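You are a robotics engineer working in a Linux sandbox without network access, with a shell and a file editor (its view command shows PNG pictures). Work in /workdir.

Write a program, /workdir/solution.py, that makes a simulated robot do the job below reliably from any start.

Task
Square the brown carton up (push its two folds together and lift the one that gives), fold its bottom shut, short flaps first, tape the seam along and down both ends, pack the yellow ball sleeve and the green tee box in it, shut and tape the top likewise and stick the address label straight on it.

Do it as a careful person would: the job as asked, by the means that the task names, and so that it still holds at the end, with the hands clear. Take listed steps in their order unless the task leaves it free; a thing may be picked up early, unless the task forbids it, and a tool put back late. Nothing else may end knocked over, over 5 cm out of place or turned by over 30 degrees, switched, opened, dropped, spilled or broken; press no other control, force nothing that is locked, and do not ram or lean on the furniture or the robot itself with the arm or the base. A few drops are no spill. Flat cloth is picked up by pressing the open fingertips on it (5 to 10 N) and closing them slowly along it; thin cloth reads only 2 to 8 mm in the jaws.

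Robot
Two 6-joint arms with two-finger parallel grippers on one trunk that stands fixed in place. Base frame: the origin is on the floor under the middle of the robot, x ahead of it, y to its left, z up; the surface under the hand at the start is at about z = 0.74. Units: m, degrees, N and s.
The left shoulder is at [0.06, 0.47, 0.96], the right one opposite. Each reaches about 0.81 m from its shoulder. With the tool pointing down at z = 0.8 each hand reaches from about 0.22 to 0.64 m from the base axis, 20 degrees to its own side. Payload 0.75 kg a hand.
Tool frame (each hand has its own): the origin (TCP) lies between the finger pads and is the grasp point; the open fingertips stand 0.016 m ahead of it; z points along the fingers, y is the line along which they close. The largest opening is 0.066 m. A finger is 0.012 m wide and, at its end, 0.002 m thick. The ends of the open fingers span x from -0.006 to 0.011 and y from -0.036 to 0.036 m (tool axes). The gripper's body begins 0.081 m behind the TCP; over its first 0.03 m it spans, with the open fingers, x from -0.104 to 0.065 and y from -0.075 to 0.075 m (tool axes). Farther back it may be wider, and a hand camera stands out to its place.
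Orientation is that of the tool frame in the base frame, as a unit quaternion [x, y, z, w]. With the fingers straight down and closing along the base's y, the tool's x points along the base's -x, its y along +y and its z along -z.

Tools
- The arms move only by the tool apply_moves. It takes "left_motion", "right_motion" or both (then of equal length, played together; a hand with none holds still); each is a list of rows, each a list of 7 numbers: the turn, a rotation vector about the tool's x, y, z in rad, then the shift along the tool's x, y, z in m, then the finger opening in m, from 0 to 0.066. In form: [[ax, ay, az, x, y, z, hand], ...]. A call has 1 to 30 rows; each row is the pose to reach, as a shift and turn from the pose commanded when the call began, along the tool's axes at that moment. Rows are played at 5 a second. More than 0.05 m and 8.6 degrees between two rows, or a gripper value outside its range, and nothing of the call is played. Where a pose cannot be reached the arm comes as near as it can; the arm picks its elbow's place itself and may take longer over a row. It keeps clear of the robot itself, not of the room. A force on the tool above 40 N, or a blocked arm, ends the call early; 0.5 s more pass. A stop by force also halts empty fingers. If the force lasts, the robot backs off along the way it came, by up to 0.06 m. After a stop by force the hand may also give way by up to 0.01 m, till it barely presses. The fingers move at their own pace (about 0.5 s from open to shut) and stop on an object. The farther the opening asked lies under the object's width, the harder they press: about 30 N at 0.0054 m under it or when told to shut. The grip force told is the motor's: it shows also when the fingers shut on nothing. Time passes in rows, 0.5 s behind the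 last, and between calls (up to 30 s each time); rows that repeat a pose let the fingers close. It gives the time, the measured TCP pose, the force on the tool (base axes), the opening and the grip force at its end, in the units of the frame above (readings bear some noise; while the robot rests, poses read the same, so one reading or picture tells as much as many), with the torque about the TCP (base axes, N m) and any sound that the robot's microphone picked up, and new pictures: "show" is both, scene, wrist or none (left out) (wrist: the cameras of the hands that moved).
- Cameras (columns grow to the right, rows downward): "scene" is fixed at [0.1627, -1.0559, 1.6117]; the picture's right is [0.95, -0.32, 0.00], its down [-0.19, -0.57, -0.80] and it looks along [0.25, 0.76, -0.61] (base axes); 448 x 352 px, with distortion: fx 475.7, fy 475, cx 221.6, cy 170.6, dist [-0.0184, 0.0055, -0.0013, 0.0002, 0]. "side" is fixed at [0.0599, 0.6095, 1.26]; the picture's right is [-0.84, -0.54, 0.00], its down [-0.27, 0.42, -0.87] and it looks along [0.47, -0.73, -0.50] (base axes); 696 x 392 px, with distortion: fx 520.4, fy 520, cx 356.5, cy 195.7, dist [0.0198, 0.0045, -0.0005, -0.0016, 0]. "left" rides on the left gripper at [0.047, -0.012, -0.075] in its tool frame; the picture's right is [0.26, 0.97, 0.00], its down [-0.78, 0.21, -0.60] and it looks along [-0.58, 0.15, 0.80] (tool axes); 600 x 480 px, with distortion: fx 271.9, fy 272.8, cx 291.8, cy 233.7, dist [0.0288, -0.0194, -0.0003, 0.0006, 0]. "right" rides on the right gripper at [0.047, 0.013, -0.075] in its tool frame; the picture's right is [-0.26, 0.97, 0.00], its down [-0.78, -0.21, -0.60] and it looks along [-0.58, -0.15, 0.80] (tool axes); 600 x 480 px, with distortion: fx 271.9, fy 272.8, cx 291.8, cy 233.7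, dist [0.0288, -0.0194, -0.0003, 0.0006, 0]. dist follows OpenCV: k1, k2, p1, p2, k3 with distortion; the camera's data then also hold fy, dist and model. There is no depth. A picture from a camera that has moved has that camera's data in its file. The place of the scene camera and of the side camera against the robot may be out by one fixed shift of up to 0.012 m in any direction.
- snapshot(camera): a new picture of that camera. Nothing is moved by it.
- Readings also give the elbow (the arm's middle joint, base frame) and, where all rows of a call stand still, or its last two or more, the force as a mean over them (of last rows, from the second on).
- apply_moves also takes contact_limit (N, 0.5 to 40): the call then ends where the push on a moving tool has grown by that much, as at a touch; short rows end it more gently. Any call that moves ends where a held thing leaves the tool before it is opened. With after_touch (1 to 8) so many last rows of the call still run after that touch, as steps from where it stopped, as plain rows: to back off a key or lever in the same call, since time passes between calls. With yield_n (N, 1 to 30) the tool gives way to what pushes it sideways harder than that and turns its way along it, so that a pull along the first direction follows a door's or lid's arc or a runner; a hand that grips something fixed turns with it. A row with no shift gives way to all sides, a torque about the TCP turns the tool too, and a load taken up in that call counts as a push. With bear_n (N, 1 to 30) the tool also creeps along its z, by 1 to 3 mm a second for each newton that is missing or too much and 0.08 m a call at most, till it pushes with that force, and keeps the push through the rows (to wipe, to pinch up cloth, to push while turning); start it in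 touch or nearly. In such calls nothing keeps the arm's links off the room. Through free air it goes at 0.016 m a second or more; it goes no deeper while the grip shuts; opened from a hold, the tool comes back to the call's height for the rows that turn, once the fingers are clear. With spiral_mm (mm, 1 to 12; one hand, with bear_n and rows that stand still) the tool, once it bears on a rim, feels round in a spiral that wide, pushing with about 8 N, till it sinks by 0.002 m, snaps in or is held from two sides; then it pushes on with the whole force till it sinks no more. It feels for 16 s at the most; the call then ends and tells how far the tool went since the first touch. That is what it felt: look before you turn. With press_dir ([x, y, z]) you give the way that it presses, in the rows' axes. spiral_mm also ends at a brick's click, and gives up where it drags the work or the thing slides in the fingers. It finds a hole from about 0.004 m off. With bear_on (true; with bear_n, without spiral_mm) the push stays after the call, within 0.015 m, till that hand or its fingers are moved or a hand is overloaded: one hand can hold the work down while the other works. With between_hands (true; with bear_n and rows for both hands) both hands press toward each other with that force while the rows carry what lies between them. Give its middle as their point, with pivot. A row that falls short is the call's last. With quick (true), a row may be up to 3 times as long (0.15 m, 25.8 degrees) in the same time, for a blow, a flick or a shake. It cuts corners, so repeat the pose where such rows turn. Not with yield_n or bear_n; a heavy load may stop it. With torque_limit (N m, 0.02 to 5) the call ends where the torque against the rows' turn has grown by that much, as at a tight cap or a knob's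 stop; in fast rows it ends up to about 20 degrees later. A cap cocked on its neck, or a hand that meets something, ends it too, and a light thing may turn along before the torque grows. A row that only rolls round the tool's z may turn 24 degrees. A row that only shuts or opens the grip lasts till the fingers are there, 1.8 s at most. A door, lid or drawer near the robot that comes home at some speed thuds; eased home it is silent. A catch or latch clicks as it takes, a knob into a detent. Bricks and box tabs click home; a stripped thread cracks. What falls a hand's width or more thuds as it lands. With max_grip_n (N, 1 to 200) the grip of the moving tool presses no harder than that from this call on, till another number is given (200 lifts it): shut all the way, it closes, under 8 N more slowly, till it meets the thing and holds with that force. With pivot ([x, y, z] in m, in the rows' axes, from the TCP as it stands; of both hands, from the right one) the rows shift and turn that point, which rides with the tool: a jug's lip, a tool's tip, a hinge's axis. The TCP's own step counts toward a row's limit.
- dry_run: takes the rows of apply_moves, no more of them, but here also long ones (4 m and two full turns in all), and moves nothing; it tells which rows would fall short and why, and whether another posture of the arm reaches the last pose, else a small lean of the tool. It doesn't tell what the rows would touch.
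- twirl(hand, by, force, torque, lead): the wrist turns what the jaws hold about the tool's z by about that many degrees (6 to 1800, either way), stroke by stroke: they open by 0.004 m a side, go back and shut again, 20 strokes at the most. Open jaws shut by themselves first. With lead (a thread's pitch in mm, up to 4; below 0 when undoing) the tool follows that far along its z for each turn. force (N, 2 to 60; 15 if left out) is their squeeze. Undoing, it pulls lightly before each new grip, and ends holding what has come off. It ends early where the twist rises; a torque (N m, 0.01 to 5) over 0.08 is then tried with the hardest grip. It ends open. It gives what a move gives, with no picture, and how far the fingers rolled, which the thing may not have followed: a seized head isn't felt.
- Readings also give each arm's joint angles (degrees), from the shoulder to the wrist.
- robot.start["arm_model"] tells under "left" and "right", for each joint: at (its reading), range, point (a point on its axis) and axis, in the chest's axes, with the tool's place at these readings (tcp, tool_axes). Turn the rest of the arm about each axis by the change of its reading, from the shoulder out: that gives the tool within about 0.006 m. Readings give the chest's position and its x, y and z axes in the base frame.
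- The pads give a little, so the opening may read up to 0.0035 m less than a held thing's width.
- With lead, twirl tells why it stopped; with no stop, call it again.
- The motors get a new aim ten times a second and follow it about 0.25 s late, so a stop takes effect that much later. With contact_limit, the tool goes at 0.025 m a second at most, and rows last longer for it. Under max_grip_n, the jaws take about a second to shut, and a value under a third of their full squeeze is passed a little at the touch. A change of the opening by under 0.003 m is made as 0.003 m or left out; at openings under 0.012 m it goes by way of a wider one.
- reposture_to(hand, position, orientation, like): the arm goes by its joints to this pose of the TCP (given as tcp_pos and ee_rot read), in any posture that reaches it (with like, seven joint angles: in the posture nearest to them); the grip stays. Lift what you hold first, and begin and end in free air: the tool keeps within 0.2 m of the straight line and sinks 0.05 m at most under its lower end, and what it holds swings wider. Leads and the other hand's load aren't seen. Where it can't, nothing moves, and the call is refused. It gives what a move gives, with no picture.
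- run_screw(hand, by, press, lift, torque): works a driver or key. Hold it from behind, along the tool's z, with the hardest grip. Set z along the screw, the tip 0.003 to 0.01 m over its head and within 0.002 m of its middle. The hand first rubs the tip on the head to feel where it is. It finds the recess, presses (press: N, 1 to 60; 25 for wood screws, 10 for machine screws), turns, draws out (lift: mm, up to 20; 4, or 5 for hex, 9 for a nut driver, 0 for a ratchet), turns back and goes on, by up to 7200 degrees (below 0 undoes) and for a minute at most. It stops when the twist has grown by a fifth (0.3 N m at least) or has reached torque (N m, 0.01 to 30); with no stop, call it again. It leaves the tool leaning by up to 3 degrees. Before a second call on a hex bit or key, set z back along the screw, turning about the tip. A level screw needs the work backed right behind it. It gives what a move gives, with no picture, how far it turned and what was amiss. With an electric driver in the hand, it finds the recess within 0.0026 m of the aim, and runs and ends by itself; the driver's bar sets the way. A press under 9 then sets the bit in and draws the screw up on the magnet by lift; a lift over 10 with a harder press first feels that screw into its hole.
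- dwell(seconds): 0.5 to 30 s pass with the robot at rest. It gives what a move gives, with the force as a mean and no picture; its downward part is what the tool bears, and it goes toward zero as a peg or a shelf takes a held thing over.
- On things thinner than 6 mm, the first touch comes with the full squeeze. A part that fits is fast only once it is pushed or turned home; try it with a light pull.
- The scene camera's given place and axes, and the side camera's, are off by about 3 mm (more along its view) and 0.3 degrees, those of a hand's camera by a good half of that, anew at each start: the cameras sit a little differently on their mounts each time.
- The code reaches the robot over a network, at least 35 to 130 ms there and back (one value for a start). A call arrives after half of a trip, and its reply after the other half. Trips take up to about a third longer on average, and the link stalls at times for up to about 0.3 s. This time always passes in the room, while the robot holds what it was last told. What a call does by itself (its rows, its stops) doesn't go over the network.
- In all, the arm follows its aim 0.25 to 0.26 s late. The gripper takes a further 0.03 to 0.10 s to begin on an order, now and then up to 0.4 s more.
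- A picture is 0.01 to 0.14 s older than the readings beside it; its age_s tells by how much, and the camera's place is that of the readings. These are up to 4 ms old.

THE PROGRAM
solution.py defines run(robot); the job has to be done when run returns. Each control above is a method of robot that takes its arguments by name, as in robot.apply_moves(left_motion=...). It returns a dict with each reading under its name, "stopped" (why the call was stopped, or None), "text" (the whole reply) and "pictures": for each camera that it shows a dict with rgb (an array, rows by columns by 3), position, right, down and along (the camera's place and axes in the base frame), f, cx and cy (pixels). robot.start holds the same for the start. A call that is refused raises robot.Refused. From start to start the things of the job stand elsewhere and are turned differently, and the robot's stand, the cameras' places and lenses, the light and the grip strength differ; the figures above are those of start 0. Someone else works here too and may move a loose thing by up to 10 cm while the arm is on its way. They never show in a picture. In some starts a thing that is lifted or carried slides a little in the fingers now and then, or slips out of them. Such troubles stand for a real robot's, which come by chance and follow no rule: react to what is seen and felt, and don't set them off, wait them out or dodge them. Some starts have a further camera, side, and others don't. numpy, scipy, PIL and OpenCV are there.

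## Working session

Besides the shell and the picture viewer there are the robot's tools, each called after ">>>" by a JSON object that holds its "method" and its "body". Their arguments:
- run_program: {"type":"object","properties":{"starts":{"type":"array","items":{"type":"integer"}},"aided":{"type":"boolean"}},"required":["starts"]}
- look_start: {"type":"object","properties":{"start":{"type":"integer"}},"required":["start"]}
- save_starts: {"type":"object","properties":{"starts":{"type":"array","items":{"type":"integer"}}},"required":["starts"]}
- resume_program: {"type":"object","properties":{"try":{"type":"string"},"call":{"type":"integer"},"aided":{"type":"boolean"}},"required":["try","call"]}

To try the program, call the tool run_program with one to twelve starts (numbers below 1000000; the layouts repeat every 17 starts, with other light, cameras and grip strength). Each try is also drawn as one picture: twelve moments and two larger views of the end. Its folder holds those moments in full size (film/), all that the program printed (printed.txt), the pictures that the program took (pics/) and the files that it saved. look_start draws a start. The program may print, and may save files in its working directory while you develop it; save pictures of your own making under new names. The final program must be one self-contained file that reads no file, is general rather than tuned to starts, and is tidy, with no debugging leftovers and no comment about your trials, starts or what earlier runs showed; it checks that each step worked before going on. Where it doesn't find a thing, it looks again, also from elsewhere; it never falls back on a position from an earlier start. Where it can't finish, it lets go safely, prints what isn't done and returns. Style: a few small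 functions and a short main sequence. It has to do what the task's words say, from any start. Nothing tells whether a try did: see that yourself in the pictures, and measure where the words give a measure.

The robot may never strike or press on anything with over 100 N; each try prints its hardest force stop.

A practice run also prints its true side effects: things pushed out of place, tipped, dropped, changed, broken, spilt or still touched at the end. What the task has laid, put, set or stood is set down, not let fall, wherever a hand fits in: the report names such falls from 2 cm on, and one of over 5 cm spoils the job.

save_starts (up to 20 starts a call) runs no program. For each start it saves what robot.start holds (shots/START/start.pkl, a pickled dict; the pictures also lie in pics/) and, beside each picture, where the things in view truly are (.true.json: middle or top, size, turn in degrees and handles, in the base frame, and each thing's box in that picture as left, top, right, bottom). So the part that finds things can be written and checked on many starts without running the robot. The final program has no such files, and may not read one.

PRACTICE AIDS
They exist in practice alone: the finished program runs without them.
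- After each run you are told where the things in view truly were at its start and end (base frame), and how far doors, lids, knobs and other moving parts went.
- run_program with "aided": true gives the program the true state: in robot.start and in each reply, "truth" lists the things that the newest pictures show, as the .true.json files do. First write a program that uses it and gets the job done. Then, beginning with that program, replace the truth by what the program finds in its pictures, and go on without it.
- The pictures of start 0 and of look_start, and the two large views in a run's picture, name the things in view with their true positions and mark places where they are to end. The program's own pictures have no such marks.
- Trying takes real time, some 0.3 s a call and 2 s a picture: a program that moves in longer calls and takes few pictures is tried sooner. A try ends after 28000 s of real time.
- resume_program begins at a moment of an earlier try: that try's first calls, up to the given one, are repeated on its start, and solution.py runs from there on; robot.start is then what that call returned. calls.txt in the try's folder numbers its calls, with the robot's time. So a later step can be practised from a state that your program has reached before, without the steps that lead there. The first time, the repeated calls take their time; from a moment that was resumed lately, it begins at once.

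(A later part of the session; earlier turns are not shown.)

>>> {"method": "run_program", "body": {"starts": [155,156,157,160,161,162,167,169,170,171,175,176]}}

```text
start 155: the program ran to its end; ended at 1379 s after 1073 calls; force stops 0; side effects: none; picture: runs/143_start155/film.png
truly, at the start (base frame, m): brown carton middle [0.462, -0.1, 0.742], turned -105.0 degrees; yellow ball sleeve middle [0.345, 0.113, 0.763], turned 105.0 degrees; brown carton inside top [0.419, -0.088, 0.818], turned -105.0 degrees; green tee box middle [0.463, 0.095, 0.755], turned 88.0 degrees; address label middle [0.522, 0.264, 0.815], turned -89.0 degrees; brown carton front bottom flap middle [0.376, -0.077, 0.742], turned to 0.0 degrees (shut 90.0, open 0.0); brown carton left bottom flap middle [0.388, -0.049, 0.748], turned to 0.0 degrees (shut 90.0, open 0.0); brown carton back bottom flap middle [0.337, -0.221, 0.751], turned to 0.0 degrees (shut 90.0, open 0.0); brown carton left wall middle [0.47, -0.071, 0.748], turned to 2.0 degrees (shut 90.0, open 0.0); brown carton back wall middle [0.423, -0.245, 0.751], turned to 178.0 degrees (shut 90.0, open 0.0); brown carton left top flap middle [0.552, -0.093, 0.748], turned to 0.0 degrees (shut 90.0, open 0.0); brown carton front top flap middle [0.548, -0.124, 0.742], turned to 0.0 degrees (shut 90.0, open 0.0); brown carton back top flap middle [0.508, -0.268, 0.751], turned to 0.0 degrees (shut 90.0, open 0.0); label feeder middle [0.558, 0.264, 0.777], turned -89.0 degrees
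truly, at the end (base frame, m): brown carton middle [0.494, -0.055, 0.792], turned -90.0 degrees; address label middle [0.378, -0.054, 0.845], turned -179.0 degrees; brown carton right top flap middle [0.417, -0.124, 0.839], turned to 90.0 degrees (shut 90.0, open 0.0); brown carton left top flap middle [0.417, 0.014, 0.839], turned to 90.0 degrees (shut 90.0, open 0.0); brown carton back top flap middle [0.378, -0.055, 0.843], turned to 90.3 degrees (shut 90.0, open 0.0); brown carton right wall middle [0.416, -0.162, 0.792], turned to 89.8 degrees (shut 90.0, open 0.0); brown carton left wall middle [0.417, 0.052, 0.792], turned to 89.8 degrees (shut 90.0, open 0.0); brown carton front top flap middle [0.455, -0.055, 0.843], turned to 90.3 degrees (shut 90.0, open 0.0); brown carton back wall middle [0.34, -0.055, 0.792], turned to 90.2 degrees (shut 90.0, open 0.0); label feeder middle [0.558, 0.264, 0.777], turned -89.0 degrees; red tape gun middle [0.492, -0.525, 0.769], turned 6.0 degrees
truly, parts that move: brown carton front bottom flap turns from 90 (shut) to 0 (open) degrees: 0 at the start, -0.1 to 90.3 on the way, 89.7 at the end; brown carton left bottom flap turns from 90 (shut) to 0 (open) degrees: 0 at the start, -6.6 to 99.2 on the way, 89.7 at the end; brown carton back bottom flap turns from 90 (shut) to 0 (open) degrees: 0 at the start, -2.7 to 90.3 on the way, 89.8 at the end; brown carton left wall turns from 90 (shut) to 0 (open) degrees: 2 at the start, 2 to 133.9 on the way, 89.8 at the end; brown carton back wall turns from 90 (shut) to 0 (open) degrees: 178 at the start, 46.1 to 178 on the way, 90.2 at the end; brown carton left top flap turns from 90 (shut) to 0 (open) degrees: 0 at the start, 0 to 172 on the way, 90 at the end; brown carton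 front top flap turns from 90 (shut) to 0 (open) degrees: 0 at the start, -5.4 to 90.3 on the way, 90.3 at the end; brown carton back top flap turns from 90 (shut) to 0 (open) degrees: 0 at the start, -3.2 to 90.3 on the way, 90.3 at the end

start 156: the program ran to its end; ended at 1586 s after 1183 calls; force stops 0; side effects: none; picture: runs/143_start156/film.png
truly, at the start (base frame, m): brown carton middle [0.513, -0.203, 0.742], turned -71.0 degrees; yellow ball sleeve middle [0.392, 0.049, 0.763], turned 103.0 degrees; brown carton inside top [0.471, -0.217, 0.818], turned -71.0 degrees; green tee box middle [0.508, 0.063, 0.755], turned 39.0 degrees; address label middle [0.613, 0.077, 0.815], turned -98.0 degrees; brown carton left bottom flap middle [0.423, -0.202, 0.748], turned to 0.0 degrees (shut 90.0, open 0.0); brown carton front bottom flap middle [0.429, -0.232, 0.742], turned to 0.0 degrees (shut 90.0, open 0.0); brown carton left wall middle [0.503, -0.174, 0.748], turned to 2.0 degrees (shut 90.0, open 0.0); brown carton back bottom flap middle [0.478, -0.373, 0.751], turned to 0.0 degrees (shut 90.0, open 0.0); brown carton left top flap middle [0.583, -0.146, 0.748], turned to 0.0 degrees (shut 90.0, open 0.0); brown carton right bottom flap middle [0.492, -0.401, 0.744], turned to -0.0 degrees (shut 90.0, open 0.0); brown carton back wall middle [0.562, -0.344, 0.751], turned to 178.0 degrees (shut 90.0, open 0.0); brown carton front top flap middle [0.597, -0.173, 0.742], turned to 0.0 degrees (shut 90.0, open 0.0); brown carton right wall middle [0.572, -0.373, 0.744], turned to 2.0 degrees (shut 90.0, open 0.0); brown carton back top flap middle [0.646, -0.315, 0.751], turned to 0.0 degrees (shut 90.0, open 0.0); brown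 carton right top flap middle [0.652, -0.345, 0.744], turned to -0.0 degrees (shut 90.0, open 0.0)
truly, at the end (base frame, m): brown carton middle [0.488, -0.036, 0.792], turned -89.0 degrees; address label middle [0.372, -0.042, 0.845], turned -178.0 degrees; brown carton right top flap middle [0.412, -0.106, 0.839], turned to 90.0 degrees (shut 90.0, open 0.0); brown carton left top flap middle [0.41, 0.031, 0.839], turned to 90.3 degrees (shut 90.0, open 0.0); brown carton back top flap middle [0.372, -0.038, 0.843], turned to 90.3 degrees (shut 90.0, open 0.0); brown carton right wall middle [0.412, -0.144, 0.792], turned to 90.0 degrees (shut 90.0, open 0.0); brown carton left wall middle [0.409, 0.07, 0.792], turned to 90.0 degrees (shut 90.0, open 0.0); brown carton front top flap middle [0.45, -0.037, 0.843], turned to 90.2 degrees (shut 90.0, open 0.0); brown carton back wall middle [0.334, -0.038, 0.792], turned to 90.0 degrees (shut 90.0, open 0.0); label feeder middle [0.648, 0.072, 0.777], turned -98.0 degrees
truly, parts that move: brown carton left bottom flap turns from 90 (shut) to 0 (open) degrees: 0 at the start, -1.4 to 100.2 on the way, 89.7 at the end; brown carton front bottom flap turns from 90 (shut) to 0 (open) degrees: 0 at the start, -0.8 to 90.3 on the way, 89.9 at the end; brown carton left wall turns from 90 (shut) to 0 (open) degrees: 2 at the start, 2 to 134.5 on the way, 90 at the end; brown carton back bottom flap turns from 90 (shut) to 0 (open) degrees: 0 at the start, -1.6 to 90.3 on the way, 90 at the end; brown carton left top flap turns from 90 (shut) to 0 (open) degrees: 0 at the start, 0 to 172 on the way, 90.3 at the end; brown carton right bottom flap turns from 90 (shut) to 0 (open) degrees: -0 at the start, -0.1 to 172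 on the way, 89.7 at the end; brown carton back wall turns from 90 (shut) to 0 (open) degrees: 178 at the start, 45.5 to 178 on the way, 90 at the end; brown carton front top flap turns from 90 (shut) to 0 (open) degrees: 0 at the start, -5.7 to 90.3 on the way, 90.2 at the end
Beginning a step anew, as a move ended early (stopped in row 5 (left hand): the held thing left the tool; the commanded pose is now the measured one).

start 157: the program ran to its end; ended at 1461 s after 1155 calls; force stops 0; side effects: none; picture: runs/143_start157/film.png
truly, at the start (base frame, m): brown carton middle [0.461, -0.156, 0.742], turned -123.0 degrees; yellow ball sleeve middle [0.33, 0.104, 0.763], turned 106.0 degrees; brown carton inside top [0.424, -0.131, 0.818], turned -123.0 degrees; green tee box middle [0.466, 0.112, 0.755], turned 16.0 degrees; address label middle [0.589, 0.095, 0.815], turned -63.0 degrees; brown carton back wall middle [0.379, -0.281, 0.751], turned to 178.0 degrees (shut 90.0, open 0.0); brown carton back bottom flap middle [0.305, -0.233, 0.751], turned to 0.0 degrees (shut 90.0, open 0.0); brown carton right wall middle [0.362, -0.307, 0.744], turned to 2.0 degrees (shut 90.0, open 0.0); brown carton left wall middle [0.477, -0.131, 0.748], turned to 2.0 degrees (shut 90.0, open 0.0); brown carton front bottom flap middle [0.386, -0.107, 0.742], turned to 0.0 degrees (shut 90.0, open 0.0); brown carton right bottom flap middle [0.291, -0.26, 0.744], turned to -0.0 degrees (shut 90.0, open 0.0); brown carton back top flap middle [0.453, -0.33, 0.751], turned to 0.0 degrees (shut 90.0, open 0.0); brown carton left bottom flap middle [0.406, -0.084, 0.748], turned to 0.0 degrees (shut 90.0, open 0.0); brown carton front top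 flap middle [0.535, -0.204, 0.742], turned to 0.0 degrees (shut 90.0, open 0.0); brown carton right top flap middle [0.434, -0.353, 0.744], turned to -0.0 degrees (shut 90.0, open 0.0); brown carton left top flap middle [0.548, -0.177, 0.748], turned to 0.0 degrees (shut 90.0, open 0.0)
truly, at the end (base frame, m): brown carton middle [0.481, -0.035, 0.792], turned -85.0 degrees; address label middle [0.367, -0.049, 0.845], turned -175.0 degrees; brown carton left top flap middle [0.398, 0.027, 0.838], turned to 91.1 degrees (shut 90.0, open 0.0); brown carton right top flap middle [0.41, -0.11, 0.839], turned to 90.0 degrees (shut 90.0, open 0.0); brown carton back top flap middle [0.366, -0.045, 0.843], turned to 90.3 degrees (shut 90.0, open 0.0); brown carton left wall middle [0.395, 0.065, 0.792], turned to 90.0 degrees (shut 90.0, open 0.0); brown carton right wall middle [0.413, -0.148, 0.792], turned to 90.0 degrees (shut 90.0, open 0.0); brown carton front top flap middle [0.443, -0.039, 0.843], turned to 90.2 degrees (shut 90.0, open 0.0); brown carton back wall middle [0.328, -0.048, 0.792], turned to 90.0 degrees (shut 90.0, open 0.0); brown carton back bottom flap middle [0.366, -0.045, 0.742], turned to 90.0 degrees (shut 90.0, open 0.0); brown carton front bottom flap middle [0.443, -0.039, 0.742], turned to 90.0 degrees (shut 90.0, open 0.0); label feeder middle [0.621, 0.111, 0.777], turned -63.0 degrees
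truly, parts that move: brown carton back wall turns from 90 (shut) to 0 (open) degrees: 178 at the start, 45.6 to 178 on the way, 90 at the end; brown carton back bottom flap turns from 90 (shut) to 0 (open) degrees: 0 at the start, -3.1 to 90.3 on the way, 90 at the end; brown carton right wall turns from 90 (shut) to 0 (open) degrees: 2 at the start, 2 to 134.4 on the way, 90 at the end; brown carton left wall turns from 90 (shut) to 0 (open) degrees: 2 at the start, 2 to 134.4 on the way, 90 at the end; brown carton front bottom flap turns from 90 (shut) to 0 (open) degrees: 0 at the start, -1.2 to 90.3 on the way, 90 at the end; brown carton right bottom flap turns from 90 (shut) to 0 (open) degrees: -0 at the start, -0 to 172 on the way, 89.7 at the end; brown carton back top flap turns from 90 (shut) to 0 (open) degrees: 0 at the start, -2.2 to 90.3 on the way, 90.3 at the end; brown carton left bottom flap turns from 90 (shut) to 0 (open) degrees: 0 at the start, -1.7 to 100.6 on the way, 89.7 at the end

start 160: the program ran to its end; ended at 1374 s after 1084 calls; force stops 0; side effects: none; picture: runs/143_start160/film.png
truly, at the start (base frame, m): brown carton middle [0.456, -0.105, 0.742], turned -114.0 degrees; yellow ball sleeve middle [0.322, 0.142, 0.763], turned 96.0 degrees; brown carton inside top [0.415, -0.087, 0.818], turned -114.0 degrees; green tee box middle [0.432, 0.183, 0.755], turned 52.0 degrees; address label middle [0.567, 0.15, 0.815], turned -108.0 degrees; brown carton back bottom flap middle [0.314, -0.207, 0.751], turned to 0.0 degrees (shut 90.0, open 0.0); brown carton front bottom flap middle [0.375, -0.069, 0.742], turned to 0.0 degrees (shut 90.0, open 0.0); brown carton left bottom flap middle [0.39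, -0.043, 0.748], turned to 0.0 degrees (shut 90.0, open 0.0); brown carton right bottom flap middle [0.306, -0.236, 0.744], turned to -0.0 degrees (shut 90.0, open 0.0); brown carton back wall middle [0.396, -0.242, 0.751], turned to 178.0 degrees (shut 90.0, open 0.0); brown carton left wall middle [0.468, -0.078, 0.748], turned to 2.0 degrees (shut 90.0, open 0.0); brown carton right wall middle [0.383, -0.27, 0.744], turned to 2.0 degrees (shut 90.0, open 0.0); brown carton back top flap middle [0.477, -0.278, 0.751], turned to 0.0 degrees (shut 90.0, open 0.0); brown carton front top flap middle [0.537, -0.141, 0.742], turned to 0.0 degrees (shut 90.0, open 0.0); brown carton left top flap middle [0.546, -0.112, 0.748], turned to 0.0 degrees (shut 90.0, open 0.0); brown carton right top flap middle [0.461, -0.304, 0.744], turned to -0.0 degrees (shut 90.0, open 0.0)
truly, at the end (base frame, m): brown carton middle [0.488, -0.034, 0.792], turned -90.0 degrees; address label middle [0.374, -0.037, 0.845], turned -178.0 degrees; brown carton left top flap middle [0.411, 0.034, 0.837], turned to 93.4 degrees (shut 90.0, open 0.0); brown carton right top flap middle [0.412, -0.103, 0.839], turned to 90.0 degrees (shut 90.0, open 0.0); brown carton back top flap middle [0.373, -0.034, 0.843], turned to 90.3 degrees (shut 90.0, open 0.0); brown carton left wall middle [0.411, 0.072, 0.792], turned to 90.1 degrees (shut 90.0, open 0.0); brown carton right wall middle [0.411, -0.141, 0.792], turned to 90.1 degrees (shut 90.0, open 0.0); brown carton front top flap middle [0.45, -0.034, 0.843], turned to 90.3 degrees (shut 90.0, open 0.0); brown carton back wall middle [0.334, -0.034, 0.792], turned to 89.9 degrees (shut 90.0, open 0.0); brown carton back bottom flap middle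 [0.373, -0.034, 0.742], turned to 90.0 degrees (shut 90.0, open 0.0); label feeder middle [0.6, 0.138, 0.777], turned -108.0 degrees; red tape gun middle [0.488, -0.468, 0.769], turned 25.0 degrees
truly, parts that move: brown carton back bottom flap turns from 90 (shut) to 0 (open) degrees: 0 at the start, -1.8 to 90.3 on the way, 90 at the end; brown carton front bottom flap turns from 90 (shut) to 0 (open) degrees: 0 at the start, -1.5 to 90.4 on the way, 90 at the end; brown carton left bottom flap turns from 90 (shut) to 0 (open) degrees: 0 at the start, -2.9 to 104.1 on the way, 89.7 at the end; brown carton right bottom flap turns from 90 (shut) to 0 (open) degrees: -0 at the start, -0 to 172 on the way, 89.7 at the end; brown carton back wall turns from 90 (shut) to 0 (open) degrees: 178 at the start, 45.6 to 178 on the way, 89.9 at the end; brown carton left wall turns from 90 (shut) to 0 (open) degrees: 2 at the start, 2 to 134.4 on the way, 90.1 at the end; brown carton right wall turns from 90 (shut) to 0 (open) degrees: 2 at the start, 2 to 134.4 on the way, 90.1 at the end; brown carton back top flap turns from 90 (shut) to 0 (open) degrees: 0 at the start, -2.1 to 90.3 on the way, 90.3 at the end

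start 161: the program ran to its end; ended at 1678 s after 1275 calls; force stops 0; side effects: none; picture: runs/143_start161/film.png
truly, at the start (base frame, m): brown carton middle [0.4, -0.174, 0.742], turned -71.0 degrees; yellow ball sleeve middle [0.339, 0.072, 0.763], turned 125.0 degrees; brown carton inside top [0.358, -0.188, 0.818], turned -71.0 degrees; green tee box middle [0.491, 0.137, 0.755], turned -112.0 degrees; address label middle [0.624, 0.046, 0.815], turned -103.0 degrees; brown carton back bottom flap middle [0.365, -0.344, 0.751], turned to 0.0 degrees (shut 90.0, open 0.0); brown carton front bottom flap middle [0.316, -0.203, 0.742], turned to 0.0 degrees (shut 90.0, open 0.0); brown carton left bottom flap middle [0.31, -0.173, 0.748], turned to 0.0 degrees (shut 90.0, open 0.0); brown carton back wall middle [0.449, -0.315, 0.751], turned to 178.0 degrees (shut 90.0, open 0.0); brown carton left wall middle [0.39, -0.145, 0.748], turned to 2.0 degrees (shut 90.0, open 0.0); brown carton right bottom flap middle [0.379, -0.371, 0.744], turned to -0.0 degrees (shut 90.0, open 0.0); brown carton right wall middle [0.459, -0.344, 0.744], turned to 2.0 degrees (shut 90.0, open 0.0); brown carton back top flap middle [0.533, -0.286, 0.751], turned to 0.0 degrees (shut 90.0, open 0.0); brown carton front top flap middle [0.484, -0.144, 0.742], turned to 0.0 degrees (shut 90.0, open 0.0); brown carton left top flap middle [0.47, -0.117, 0.748], turned to 0.0 degrees (shut 90.0, open 0.0); brown carton right top flap middle [0.539, -0.316, 0.744], turned to -0.0 degrees (shut 90.0, open 0.0)
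truly, at the end (base frame, m): brown carton middle [0.489, -0.034, 0.792], turned -88.0 degrees; address label middle [0.373, -0.042, 0.845], turned -177.0 degrees; brown carton right top flap middle [0.414, -0.105, 0.839], turned to 90.0 degrees (shut 90.0, open 0.0); brown carton left top flap middle [0.409, 0.033, 0.835], turned to 96.0 degrees (shut 90.0, open 0.0); brown carton back top flap middle [0.373, -0.037, 0.843], turned to 90.3 degrees (shut 90.0, open 0.0); brown carton left wall middle [0.408, 0.07, 0.792], turned to 90.0 degrees (shut 90.0, open 0.0); brown carton right wall middle [0.415, -0.143, 0.792], turned to 90.0 degrees (shut 90.0, open 0.0); brown carton front top flap middle [0.45, -0.035, 0.843], turned to 90.3 degrees (shut 90.0, open 0.0); brown carton back wall middle [0.335, -0.039, 0.792], turned to 90.0 degrees (shut 90.0, open 0.0); label feeder middle [0.659, 0.038, 0.777], turned -103.0 degrees
truly, parts that move: brown carton back bottom flap turns from 90 (shut) to 0 (open) degrees: 0 at the start, -2.1 to 90.3 on the way, 90 at the end; brown carton front bottom flap turns from 90 (shut) to 0 (open) degrees: 0 at the start, -0.8 to 90.3 on the way, 90 at the end; brown carton left bottom flap turns from 90 (shut) to 0 (open) degrees: 0 at the start, -1.9 to 98.5 on the way, 89.7 at the end; brown carton back wall turns from 90 (shut) to 0 (open) degrees: 178 at the start, 47 to 178 on the way, 90 at the end; brown carton left wall turns from 90 (shut) to 0 (open) degrees: 2 at the start, 2 to 133 on the way, 90 at the end; brown carton right bottom flap turns from 90 (shut) to 0 (open) degrees: -0 at the start, -0.2 to 172 on the way, 89.7 at the end; brown carton right wall turns from 90 (shut) to 0 (open) degrees: 2 at the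 start, 2 to 133 on the way, 90 at the end; brown carton back top flap turns from 90 (shut) to 0 (open) degrees: 0 at the start, -1.6 to 90.3 on the way, 90.3 at the end
Beginning a step anew, as the right hand found nothing to press on.
Beginning a step anew, as the left arm was stopped on its way.

start 162: the program ran to its end; ended at 1502 s after 1139 calls; force stops 0; side effects: none; picture: runs/143_start162/film.png
truly, at the start (base frame, m): brown carton middle [0.431, -0.163, 0.742], turned -44.0 degrees; yellow ball sleeve middle [0.385, 0.072, 0.763], turned 43.0 degrees; brown carton inside top [0.4, -0.196, 0.818], turned -44.0 degrees; green tee box middle [0.45, 0.198, 0.755], turned -152.0 degrees; address label middle [0.536, 0.065, 0.815], turned -113.0 degrees; brown carton left bottom flap middle [0.35, -0.204, 0.748], turned to 0.0 degrees (shut 90.0, open 0.0); brown carton left wall middle [0.409, -0.143, 0.748], turned to 2.0 degrees (shut 90.0, open 0.0); brown carton front bottom flap middle [0.369, -0.228, 0.742], turned to 0.0 degrees (shut 90.0, open 0.0); label feeder middle [0.568, 0.051, 0.777], turned -113.0 degrees; brown carton left top flap middle [0.467, -0.081, 0.748], turned to 0.0 degrees (shut 90.0, open 0.0); brown carton front top flap middle [0.492, -0.099, 0.742], turned to 0.0 degrees (shut 90.0, open 0.0); brown carton back bottom flap middle [0.478, -0.331, 0.751], turned to 0.0 degrees (shut 90.0, open 0.0); brown carton back wall middle [0.539, -0.267, 0.751], turned to 178.0 degrees (shut 90.0, open 0.0); brown carton right bottom flap middle [0.503, -0.349, 0.744], turned to -0.0 degrees (shut 90.0, open 0.0); brown carton back top flap middle [0.6, -0.202, 0.751], turned to 0.0 degrees (shut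 90.0, open 0.0)
truly, at the end (base frame, m): brown carton middle [0.455, -0.053, 0.792], turned -93.0 degrees; address label middle [0.34, -0.048, 0.845], turned 178.0 degrees; brown carton right top flap middle [0.374, -0.117, 0.839], turned to 90.0 degrees (shut 90.0, open 0.0); brown carton left top flap middle [0.383, 0.02, 0.837], turned to 93.4 degrees (shut 90.0, open 0.0); brown carton back top flap middle [0.34, -0.047, 0.843], turned to 90.3 degrees (shut 90.0, open 0.0); brown carton right wall middle [0.372, -0.156, 0.792], turned to 89.8 degrees (shut 90.0, open 0.0); brown carton left wall middle [0.385, 0.058, 0.792], turned to 89.8 degrees (shut 90.0, open 0.0); brown carton front top flap middle [0.417, -0.051, 0.843], turned to 90.2 degrees (shut 90.0, open 0.0); brown carton back wall middle [0.302, -0.045, 0.792], turned to 90.2 degrees (shut 90.0, open 0.0); label feeder middle [0.569, 0.051, 0.777], turned -113.0 degrees; red tape gun middle [0.465, -0.505, 0.769], turned 18.0 degrees
truly, parts that move: brown carton left bottom flap turns from 90 (shut) to 0 (open) degrees: 0 at the start, -6.1 to 98 on the way, 89.7 at the end; brown carton left wall turns from 90 (shut) to 0 (open) degrees: 2 at the start, 2 to 134.4 on the way, 89.8 at the end; brown carton front bottom flap turns from 90 (shut) to 0 (open) degrees: 0 at the start, -0.2 to 90.3 on the way, 89.9 at the end; brown carton left top flap turns from 90 (shut) to 0 (open) degrees: 0 at the start, 0 to 172 on the way, 93.4 at the end; brown carton front top flap turns from 90 (shut) to 0 (open) degrees: 0 at the start, -6 to 90.3 on the way, 90.2 at the end; brown carton back bottom flap turns from 90 (shut) to 0 (open) degrees: 0 at the start, -1.8 to 90.3 on the way, 89.9 at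 the end; brown carton back wall turns from 90 (shut) to 0 (open) degrees: 178 at the start, 45.6 to 178 on the way, 90.2 at the end; brown carton right bottom flap turns from 90 (shut) to 0 (open) degrees: -0 at the start, -0.1 to 172 on the way, 89.7 at the end

start 167: the program ran to its end; ended at 1422 s after 1132 calls; force stops 0; side effects: none; picture: runs/143_start167/film.png
truly, at the start (base frame, m): yellow ball sleeve middle [0.363, 0.241, 0.763], turned 85.0 degrees; brown carton inside top [0.46, -0.117, 0.818], turned -110.0 degrees; green tee box middle [0.47, 0.051, 0.755], turned -20.0 degrees; address label middle [0.628, 0.082, 0.815], turned -66.0 degrees; brown carton back bottom flap middle [0.368, -0.243, 0.751], turned to 0.0 degrees (shut 90.0, open 0.0); brown carton back wall middle [0.452, -0.273, 0.751], turned to 178.0 degrees (shut 90.0, open 0.0); brown carton right bottom flap middle [0.362, -0.273, 0.744], turned to -0.0 degrees (shut 90.0, open 0.0); brown carton right wall middle [0.442, -0.302, 0.744], turned to 2.0 degrees (shut 90.0, open 0.0); brown carton front bottom flap middle [0.419, -0.102, 0.742], turned to 0.0 degrees (shut 90.0, open 0.0); brown carton back top flap middle [0.535, -0.303, 0.751], turned to 0.0 degrees (shut 90.0, open 0.0); brown carton left bottom flap middle [0.433, -0.075, 0.748], turned to 0.0 degrees (shut 90.0, open 0.0); brown carton right top flap middle [0.522, -0.33, 0.744], turned to -0.0 degrees (shut 90.0, open 0.0); brown carton left wall middle [0.512, -0.104, 0.748], turned to 2.0 degrees (shut 90.0, open 0.0); label feeder middle [0.66, 0.096, 0.777], turned -66.0 degrees; brown carton front top flap middle [0.586, -0.162, 0.742], turned to 0.0 degrees (shut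 90.0, open 0.0); brown carton left top flap middle [0.592, -0.133, 0.748], turned to 0.0 degrees (shut 90.0, open 0.0)
truly, at the end (base frame, m): brown carton middle [0.49, -0.033, 0.792], turned -88.0 degrees; address label middle [0.374, -0.041, 0.845], turned -177.0 degrees; brown carton right top flap middle [0.416, -0.105, 0.839], turned to 90.0 degrees (shut 90.0, open 0.0); brown carton left top flap middle [0.41, 0.033, 0.835], turned to 96.5 degrees (shut 90.0, open 0.0); brown carton back top flap middle [0.374, -0.038, 0.843], turned to 90.3 degrees (shut 90.0, open 0.0); brown carton right wall middle [0.417, -0.143, 0.792], turned to 89.9 degrees (shut 90.0, open 0.0); brown carton left wall middle [0.408, 0.071, 0.792], turned to 89.9 degrees (shut 90.0, open 0.0); brown carton front top flap middle [0.452, -0.034, 0.843], turned to 90.3 degrees (shut 90.0, open 0.0); brown carton back wall middle [0.336, -0.039, 0.792], turned to 90.1 degrees (shut 90.0, open 0.0); label feeder middle [0.66, 0.096, 0.777], turned -66.0 degrees; red tape gun middle [0.548, -0.482, 0.769], turned 23.0 degrees
truly, parts that move: brown carton back bottom flap turns from 90 (shut) to 0 (open) degrees: 0 at the start, -2.4 to 90.3 on the way, 89.9 at the end; brown carton back wall turns from 90 (shut) to 0 (open) degrees: 178 at the start, 46.5 to 178 on the way, 90.1 at the end; brown carton right bottom flap turns from 90 (shut) to 0 (open) degrees: -0 at the start, -0 to 172 on the way, 89.7 at the end; brown carton right wall turns from 90 (shut) to 0 (open) degrees: 2 at the start, 2 to 133.5 on the way, 89.9 at the end; brown carton front bottom flap turns from 90 (shut) to 0 (open) degrees: 0 at the start, -1 to 90.3 on the way, 89.9 at the end; brown carton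 back top flap turns from 90 (shut) to 0 (open) degrees: 0 at the start, -2.5 to 90.3 on the way, 90.3 at the end; brown carton left bottom flap turns from 90 (shut) to 0 (open) degrees: 0 at the start, -5.7 to 99.8 on the way, 89.7 at the end; brown carton right top flap turns from 90 (shut) to 0 (open) degrees: -0 at the start, -1.1 to 98.1 on the way, 90 at the end

start 169: the program ran to its end; ended at 1618 s after 1233 calls; force stops 0; side effects: none; picture: runs/143_start169/film.png
truly, at the start (base frame, m): brown carton middle [0.383, -0.335, 0.742], turned -61.0 degrees; yellow ball sleeve middle [0.389, 0.079, 0.763], turned -120.0 degrees; brown carton inside top [0.344, -0.357, 0.818], turned -61.0 degrees; green tee box middle [0.513, -0.139, 0.755], turned 81.0 degrees; address label middle [0.604, -0.099, 0.815], turned -81.0 degrees; brown carton left wall middle [0.369, -0.309, 0.748], turned to 2.0 degrees (shut 90.0, open 0.0); brown carton front bottom flap middle [0.306, -0.378, 0.742], turned to 0.0 degrees (shut 90.0, open 0.0); brown carton back wall middle [0.456, -0.466, 0.751], turned to 178.0 degrees (shut 90.0, open 0.0); brown carton left bottom flap middle [0.294, -0.35, 0.748], turned to 0.0 degrees (shut 90.0, open 0.0); brown carton back bottom flap middle [0.378, -0.509, 0.751], turned to 0.0 degrees (shut 90.0, open 0.0); brown carton right wall middle [0.47, -0.493, 0.744], turned to 2.0 degrees (shut 90.0, open 0.0); brown carton right bottom flap middle [0.396, -0.534, 0.744], turned to -0.0 degrees (shut 90.0, open 0.0); brown carton front top flap middle [0.461, -0.292, 0.742], turned to 0.0 degrees (shut 90.0, open 0.0); brown carton left top flap middle [0.443, -0.268, 0.748], turned to 0.0 degrees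 (shut 90.0, open 0.0); brown carton back top flap middle [0.534, -0.423, 0.751], turned to 0.0 degrees (shut 90.0, open 0.0); red tape gun middle [0.474, -0.674, 0.769], turned -13.0 degrees
truly, at the end (base frame, m): brown carton middle [0.474, -0.03, 0.792], turned -84.0 degrees; address label middle [0.36, -0.04, 0.845], turned 6.0 degrees; brown carton left top flap middle [0.39, 0.03, 0.839], turned to 90.5 degrees (shut 90.0, open 0.0); brown carton right top flap middle [0.405, -0.107, 0.839], turned to 90.0 degrees (shut 90.0, open 0.0); brown carton back top flap middle [0.359, -0.043, 0.843], turned to 90.3 degrees (shut 90.0, open 0.0); brown carton left wall middle [0.386, 0.068, 0.792], turned to 90.0 degrees (shut 90.0, open 0.0); brown carton right wall middle [0.409, -0.145, 0.792], turned to 90.0 degrees (shut 90.0, open 0.0); brown carton front top flap middle [0.436, -0.034, 0.843], turned to 90.2 degrees (shut 90.0, open 0.0); brown carton back wall middle [0.321, -0.047, 0.792], turned to 90.0 degrees (shut 90.0, open 0.0); brown carton back bottom flap middle [0.359, -0.042, 0.742], turned to 90.0 degrees (shut 90.0, open 0.0); label feeder middle [0.639, -0.094, 0.777], turned -81.0 degrees
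truly, parts that move: brown carton left wall turns from 90 (shut) to 0 (open) degrees: 2 at the start, 2 to 134.3 on the way, 90 at the end; brown carton front bottom flap turns from 90 (shut) to 0 (open) degrees: 0 at the start, -0.6 to 90.3 on the way, 90 at the end; brown carton back wall turns from 90 (shut) to 0 (open) degrees: 178 at the start, 45.7 to 178 on the way, 90 at the end; brown carton left bottom flap turns from 90 (shut) to 0 (open) degrees: 0 at the start, -1.4 to 99.1 on the way, 89.7 at the end; brown carton back bottom flap turns from 90 (shut) to 0 (open) degrees: 0 at the start, -3.2 to 90.3 on the way, 90 at the end; brown carton right wall turns from 90 (shut) to 0 (open) degrees: 2 at the start, 2 to 134.3 on the way, 90 at the end; brown carton right bottom flap turns from 90 (shut) to 0 (open) degrees: -0 at the start, -0 to 172 on the way, 89.7 at the end; brown carton front top flap turns from 90 (shut) to 0 (open) degrees: 0 at the start, -4.7 to 90.3 on the way, 90.2 at the end
Beginning a step anew, as a move ended early (stopped in row 5 (left hand): the held thing left the tool; the commanded pose is now the measured one).

start 170: the program ran to its end; ended at 1513 s after 1201 calls; force stops 0; side effects: none; picture: runs/143_start170/film.png
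truly, at the start (base frame, m): brown carton middle [0.458, -0.161, 0.742], turned -77.0 degrees; yellow ball sleeve middle [0.39, 0.181, 0.763], turned 102.0 degrees; brown carton inside top [0.414, -0.171, 0.818], turned -77.0 degrees; green tee box middle [0.393, 0.055, 0.755], turned 9.0 degrees; address label middle [0.524, 0.099, 0.815], turned -116.0 degrees; brown carton left bottom flap middle [0.368, -0.151, 0.748], turned to 0.0 degrees (shut 90.0, open 0.0); brown carton front bottom flap middle [0.371, -0.181, 0.742], turned to 0.0 degrees (shut 90.0, open 0.0); brown carton left wall middle [0.451, -0.132, 0.748], turned to 2.0 degrees (shut 90.0, open 0.0); brown carton back bottom flap middle [0.404, -0.327, 0.751], turned to 0.0 degrees (shut 90.0, open 0.0); brown carton left top flap middle [0.534, -0.113, 0.748], turned to 0.0 degrees (shut 90.0, open 0.0); brown carton back wall middle [0.491, -0.308, 0.751], turned to 178.0 degrees (shut 90.0, open 0.0); brown carton front top flap middle [0.544, -0.142, 0.742], turned to 0.0 degrees (shut 90.0, open 0.0); brown carton right bottom flap middle [0.415, -0.356, 0.744], turned to -0.0 degrees (shut 90.0, open 0.0); brown carton right wall middle [0.497, -0.337, 0.744], turned to 2.0 degrees (shut 90.0, open 0.0); brown carton back top flap middle [0.577, -0.288, 0.751], turned to 0.0 degrees (shut 90.0, open 0.0); label feeder middle [0.556, 0.084, 0.777], turned -116.0 degrees
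truly, at the end (base frame, m): brown carton middle [0.472, -0.058, 0.792], turned -91.0 degrees; address label middle [0.356, -0.058, 0.845], turned 179.0 degrees; brown carton right top flap middle [0.394, -0.125, 0.839], turned to 90.0 degrees (shut 90.0, open 0.0); brown carton left top flap middle [0.397, 0.012, 0.837], turned to 92.8 degrees (shut 90.0, open 0.0); brown carton back top flap middle [0.357, -0.055, 0.843], turned to 90.3 degrees (shut 90.0, open 0.0); brown carton right wall middle [0.393, -0.163, 0.792], turned to 90.0 degrees (shut 90.0, open 0.0); brown carton left wall middle [0.398, 0.051, 0.792], turned to 90.0 degrees (shut 90.0, open 0.0); brown carton front top flap middle [0.434, -0.057, 0.843], turned to 90.3 degrees (shut 90.0, open 0.0); brown carton back wall middle [0.319, -0.054, 0.792], turned to 90.0 degrees (shut 90.0, open 0.0); brown carton back bottom flap middle [0.357, -0.055, 0.742], turned to 90.0 degrees (shut 90.0, open 0.0); label feeder middle [0.556, 0.084, 0.777], turned -116.0 degrees; brown carton front bottom flap middle [0.434, -0.057, 0.742], turned to 90.0 degrees (shut 90.0, open 0.0); red tape gun middle [0.527, -0.494, 0.769], turned 0.0 degrees
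truly, parts that move: brown carton left bottom flap turns from 90 (shut) to 0 (open) degrees: 0 at the start, -3.8 to 98.3 on the way, 89.7 at the end; brown carton front bottom flap turns from 90 (shut) to 0 (open) degrees: 0 at the start, -0.7 to 90.3 on the way, 90 at the end; brown carton left wall turns from 90 (shut) to 0 (open) degrees: 2 at the start, 2 to 135 on the way, 90 at the end; brown carton back bottom flap turns from 90 (shut) to 0 (open) degrees: 0 at the start, -2.1 to 90.3 on the way, 90 at the end; brown carton left top flap turns from 90 (shut) to 0 (open) degrees: 0 at the start, 0 to 172 on the way, 92.8 at the end; brown carton back wall turns from 90 (shut) to 0 (open) degrees: 178 at the start, 45 to 178 on the way, 90 at the end; brown carton front top flap turns from 90 (shut) to 0 (open) degrees: 0 at the start, -5.3 to 90.3 on the way, 90.3 at the end; brown carton right bottom flap turns from 90 (shut) to 0 (open) degrees: -0 at the start, -0.1 to 172 on the way, 89.7 at the end

start 171: the program ran to its end; ended at 1520 s after 1216 calls; force stops 0; side effects: none; picture: runs/143_start171/film.png
truly, at the start (base frame, m): brown carton middle [0.398, -0.217, 0.742], turned -58.0 degrees; yellow ball sleeve middle [0.407, 0.009, 0.763], turned 156.0 degrees; brown carton inside top [0.36, -0.241, 0.818], turned -58.0 degrees; green tee box middle [0.398, 0.155, 0.755], turned 121.0 degrees; address label middle [0.556, 0.024, 0.815], turned -75.0 degrees; brown carton back wall middle [0.478, -0.344, 0.751], turned to 178.0 degrees (shut 90.0, open 0.0); brown carton right wall middle [0.494, -0.37, 0.744], turned to 2.0 degrees (shut 90.0, open 0.0); brown carton back top flap middle [0.553, -0.296, 0.751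], turned to 0.0 degrees (shut 90.0, open 0.0); brown carton back bottom flap middle [0.403, -0.391, 0.751], turned to 0.0 degrees (shut 90.0, open 0.0); brown carton right top flap middle [0.566, -0.324, 0.744], turned to -0.0 degrees (shut 90.0, open 0.0); brown carton right bottom flap middle [0.422, -0.415, 0.744], turned to -0.0 degrees (shut 90.0, open 0.0); brown carton left wall middle [0.382, -0.192, 0.748], turned to 2.0 degrees (shut 90.0, open 0.0); brown carton front top flap middle [0.473, -0.17, 0.742], turned to 0.0 degrees (shut 90.0, open 0.0); brown carton front bottom flap middle [0.323, -0.265, 0.742], turned to 0.0 degrees (shut 90.0, open 0.0); brown carton left top flap middle [0.453, -0.146, 0.748], turned to 0.0 degrees (shut 90.0, open 0.0); brown carton left bottom flap middle [0.31, -0.237, 0.748], turned to 0.0 degrees (shut 90.0, open 0.0)
truly, at the end (base frame, m): brown carton middle [0.464, -0.074, 0.792], turned -86.0 degrees; address label middle [0.351, -0.079, 0.845], turned 3.0 degrees; brown carton left top flap middle [0.383, -0.01, 0.837], turned to 93.9 degrees (shut 90.0, open 0.0); brown carton right top flap middle [0.392, -0.147, 0.839], turned to 90.0 degrees (shut 90.0, open 0.0); brown carton back top flap middle [0.349, -0.081, 0.843], turned to 90.3 degrees (shut 90.0, open 0.0); brown carton left wall middle [0.38, 0.028, 0.792], turned to 89.9 degrees (shut 90.0, open 0.0); brown carton right wall middle [0.394, -0.185, 0.792], turned to 89.9 degrees (shut 90.0, open 0.0); brown carton front top flap middle [0.426, -0.076, 0.843], turned to 90.2 degrees (shut 90.0, open 0.0); brown carton back wall middle [0.31, -0.084, 0.792], turned to 90.1 degrees (shut 90.0, open 0.0); label feeder middle [0.59, 0.033, 0.777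], turned -75.0 degrees
truly, parts that move: brown carton back wall turns from 90 (shut) to 0 (open) degrees: 178 at the start, 45.8 to 178 on the way, 90.1 at the end; brown carton right wall turns from 90 (shut) to 0 (open) degrees: 2 at the start, 2 to 134.2 on the way, 89.9 at the end; brown carton back top flap turns from 90 (shut) to 0 (open) degrees: 0 at the start, -1.1 to 90.3 on the way, 90.3 at the end; brown carton back bottom flap turns from 90 (shut) to 0 (open) degrees: 0 at the start, -2.7 to 90.3 on the way, 90 at the end; brown carton right top flap turns from 90 (shut) to 0 (open) degrees: -0 at the start, -0 to 99.7 on the way, 90 at the end; brown carton right bottom flap turns from 90 (shut) to 0 (open) degrees: -0 at the start, -0.1 to 172 on the way, 89.7 at the end; brown carton left wall turns from 90 (shut) to 0 (open) degrees: 2 at the start, 2 to 134.2 on the way, 89.9 at the end; brown carton front top flap turns from 90 (shut) to 0 (open) degrees: 0 at the start, -5.2 to 90.3 on the way, 90.2 at the end

start 175: the program ran to its end; ended at 1550 s after 1218 calls; force stops 0; side effects: none; picture: runs/143_start175/film.png
truly, at the start (base frame, m): brown carton middle [0.482, -0.173, 0.742], turned -90.0 degrees; yellow ball sleeve middle [0.285, 0.143, 0.763], turned -111.0 degrees; brown carton inside top [0.437, -0.173, 0.818], turned -90.0 degrees; green tee box middle [0.378, 0.068, 0.755], turned 93.0 degrees; address label middle [0.489, 0.018, 0.815], turned -87.0 degrees; brown carton back bottom flap middle [0.394, -0.324, 0.751], turned to 0.0 degrees (shut 90.0, open 0.0); brown carton front bottom flap middle [0.393, -0.174, 0.742], turned to 0.0 degrees (shut 90.0, open 0.0); brown carton left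 bottom flap middle [0.397, -0.143, 0.748], turned to 0.0 degrees (shut 90.0, open 0.0); brown carton right bottom flap middle [0.398, -0.354, 0.744], turned to -0.0 degrees (shut 90.0, open 0.0); brown carton back wall middle [0.483, -0.323, 0.751], turned to 178.0 degrees (shut 90.0, open 0.0); brown carton left wall middle [0.482, -0.143, 0.748], turned to 2.0 degrees (shut 90.0, open 0.0); label feeder middle [0.524, 0.019, 0.777], turned -87.0 degrees; brown carton right wall middle [0.483, -0.353, 0.744], turned to 2.0 degrees (shut 90.0, open 0.0); brown carton back top flap middle [0.572, -0.322, 0.751], turned to 0.0 degrees (shut 90.0, open 0.0); brown carton left top flap middle [0.567, -0.142, 0.748], turned to 0.0 degrees (shut 90.0, open 0.0); brown carton front top flap middle [0.571, -0.172, 0.742], turned to 0.0 degrees (shut 90.0, open 0.0)
truly, at the end (base frame, m): brown carton middle [0.45, -0.161, 0.792], turned -93.0 degrees; address label middle [0.518, 0.102, 0.786], turned 161.0 degrees; brown carton back top flap middle [0.335, -0.155, 0.843], turned to 90.3 degrees (shut 90.0, open 0.0); brown carton left top flap middle [0.377, -0.088, 0.837], turned to 93.7 degrees (shut 90.0, open 0.0); brown carton back wall middle [0.297, -0.154, 0.792], turned to 90.1 degrees (shut 90.0, open 0.0); brown carton right top flap middle [0.37, -0.226, 0.839], turned to 90.0 degrees (shut 90.0, open 0.0); brown carton front top flap middle [0.412, -0.159, 0.843], turned to 90.3 degrees (shut 90.0, open 0.0); brown carton left wall middle [0.378, -0.05, 0.792], turned to 89.9 degrees (shut 90.0, open 0.0); brown carton right wall middle [0.368, -0.264, 0.792], turned to 89.9 degrees (shut 90.0, open 0.0)
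truly, parts that move: brown carton back bottom flap turns from 90 (shut) to 0 (open) degrees: 0 at the start, -2.7 to 90.3 on the way, 90 at the end; brown carton front bottom flap turns from 90 (shut) to 0 (open) degrees: 0 at the start, 0 to 90.3 on the way, 89.9 at the end; brown carton left bottom flap turns from 90 (shut) to 0 (open) degrees: 0 at the start, -4 to 99.2 on the way, 89.7 at the end; brown carton right bottom flap turns from 90 (shut) to 0 (open) degrees: -0 at the start, -0.1 to 172 on the way, 89.7 at the end; brown carton back wall turns from 90 (shut) to 0 (open) degrees: 178 at the start, 46.5 to 178 on the way, 90.1 at the end; brown carton left wall turns from 90 (shut) to 0 (open) degrees: 2 at the start, 2 to 133.5 on the way, 89.9 at the end; brown carton right wall turns from 90 (shut) to 0 (open) degrees: 2 at the start, 2 to 133.5 on the way, 89.9 at the end; brown carton back top flap turns from 90 (shut) to 0 (open) degrees: 0 at the start, -2.8 to 90.3 on the way, 90.3 at the end
Beginning a step anew, as the label feeder is not to be seen.
Stopped: the label feeder is lost. Not done: stick the label on.

start 176: the program ran to its end; ended at 1448 s after 1165 calls; force stops 0; side effects: none; picture: runs/143_start176/film.png
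truly, at the start (base frame, m): brown carton middle [0.478, -0.213, 0.742], turned -112.0 degrees; yellow ball sleeve middle [0.314, 0.039, 0.763], turned -45.0 degrees; brown carton inside top [0.437, -0.196, 0.818], turned -112.0 degrees; green tee box middle [0.459, 0.028, 0.755], turned 68.0 degrees; address label middle [0.562, -0.001, 0.815], turned -99.0 degrees; brown carton back bottom flap middle [0.339, -0.318, 0.751], turned to 0.0 degrees (shut 90.0, open 0.0); brown carton front bottom flap middle [0.396, -0.179, 0.742], turned to 0.0 degrees (shut 90.0, open 0.0); brown carton left bottom flap middle [0.41, -0.153, 0.748], turned to 0.0 degrees (shut 90.0, open 0.0); brown carton right bottom flap middle [0.332, -0.348, 0.744], turned to -0.0 degrees (shut 90.0, open 0.0); brown carton back wall middle [0.422, -0.352, 0.751], turned to 178.0 degrees (shut 90.0, open 0.0); brown carton left wall middle [0.489, -0.185, 0.748], turned to 2.0 degrees (shut 90.0, open 0.0); brown carton right wall middle [0.41, -0.38, 0.744], turned to 2.0 degrees (shut 90.0, open 0.0); brown carton back top flap middle [0.504, -0.385, 0.751], turned to 0.0 degrees (shut 90.0, open 0.0); brown carton left top flap middle [0.568, -0.217, 0.748], turned to 0.0 degrees (shut 90.0, open 0.0); brown carton front top flap middle [0.56, -0.246, 0.742], turned to 0.0 degrees (shut 90.0, open 0.0); brown carton right top flap middle [0.489, -0.411, 0.744], turned to -0.0 degrees (shut 90.0, open 0.0)
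truly, at the end (base frame, m): brown carton middle [0.465, -0.093, 0.792], turned -89.0 degrees; address label middle [0.348, -0.094, 0.845], turned -178.0 degrees; brown carton right top flap middle [0.389, -0.162, 0.839], turned to 90.0 degrees (shut 90.0, open 0.0); brown carton left top flap middle [0.387, -0.025, 0.838], turned to 91.1 degrees (shut 90.0, open 0.0); brown carton back top flap middle [0.349, -0.094, 0.843], turned to 90.3 degrees (shut 90.0, open 0.0); brown carton right wall middle [0.389, -0.2, 0.792], turned to 90.0 degrees (shut 90.0, open 0.0); brown carton left wall middle [0.386, 0.013, 0.792], turned to 90.0 degrees (shut 90.0, open 0.0); brown carton front top flap middle [0.426, -0.093, 0.843], turned to 90.3 degrees (shut 90.0, open 0.0); brown carton back wall middle [0.311, -0.094, 0.792], turned to 90.0 degrees (shut 90.0, open 0.0); label feeder middle [0.597, -0.007, 0.777], turned -99.0 degrees
truly, parts that move: brown carton back bottom flap turns from 90 (shut) to 0 (open) degrees: 0 at the start, -2.1 to 90.3 on the way, 90 at the end; brown carton front bottom flap turns from 90 (shut) to 0 (open) degrees: 0 at the start, -0.9 to 90.3 on the way, 90 at the end; brown carton left bottom flap turns from 90 (shut) to 0 (open) degrees: 0 at the start, -3.2 to 94.9 on the way, 89.7 at the end; brown carton right bottom flap turns from 90 (shut) to 0 (open) degrees: -0 at the start, -0 to 172 on the way, 89.7 at the end; brown carton back wall turns from 90 (shut) to 0 (open) degrees: 178 at the start, 45.1 to 178 on the way, 90 at the end; brown carton left wall turns from 90 (shut) to 0 (open) degrees: 2 at the start, 2 to 134.9 on the way, 90 at the end; brown carton right wall turns from 90 (shut) to 0 (open) degrees: 2 at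 the start, 2 to 134.9 on the way, 90 at the end; brown carton back top flap turns from 90 (shut) to 0 (open) degrees: 0 at the start, -1.6 to 90.3 on the way, 90.3 at the end
```

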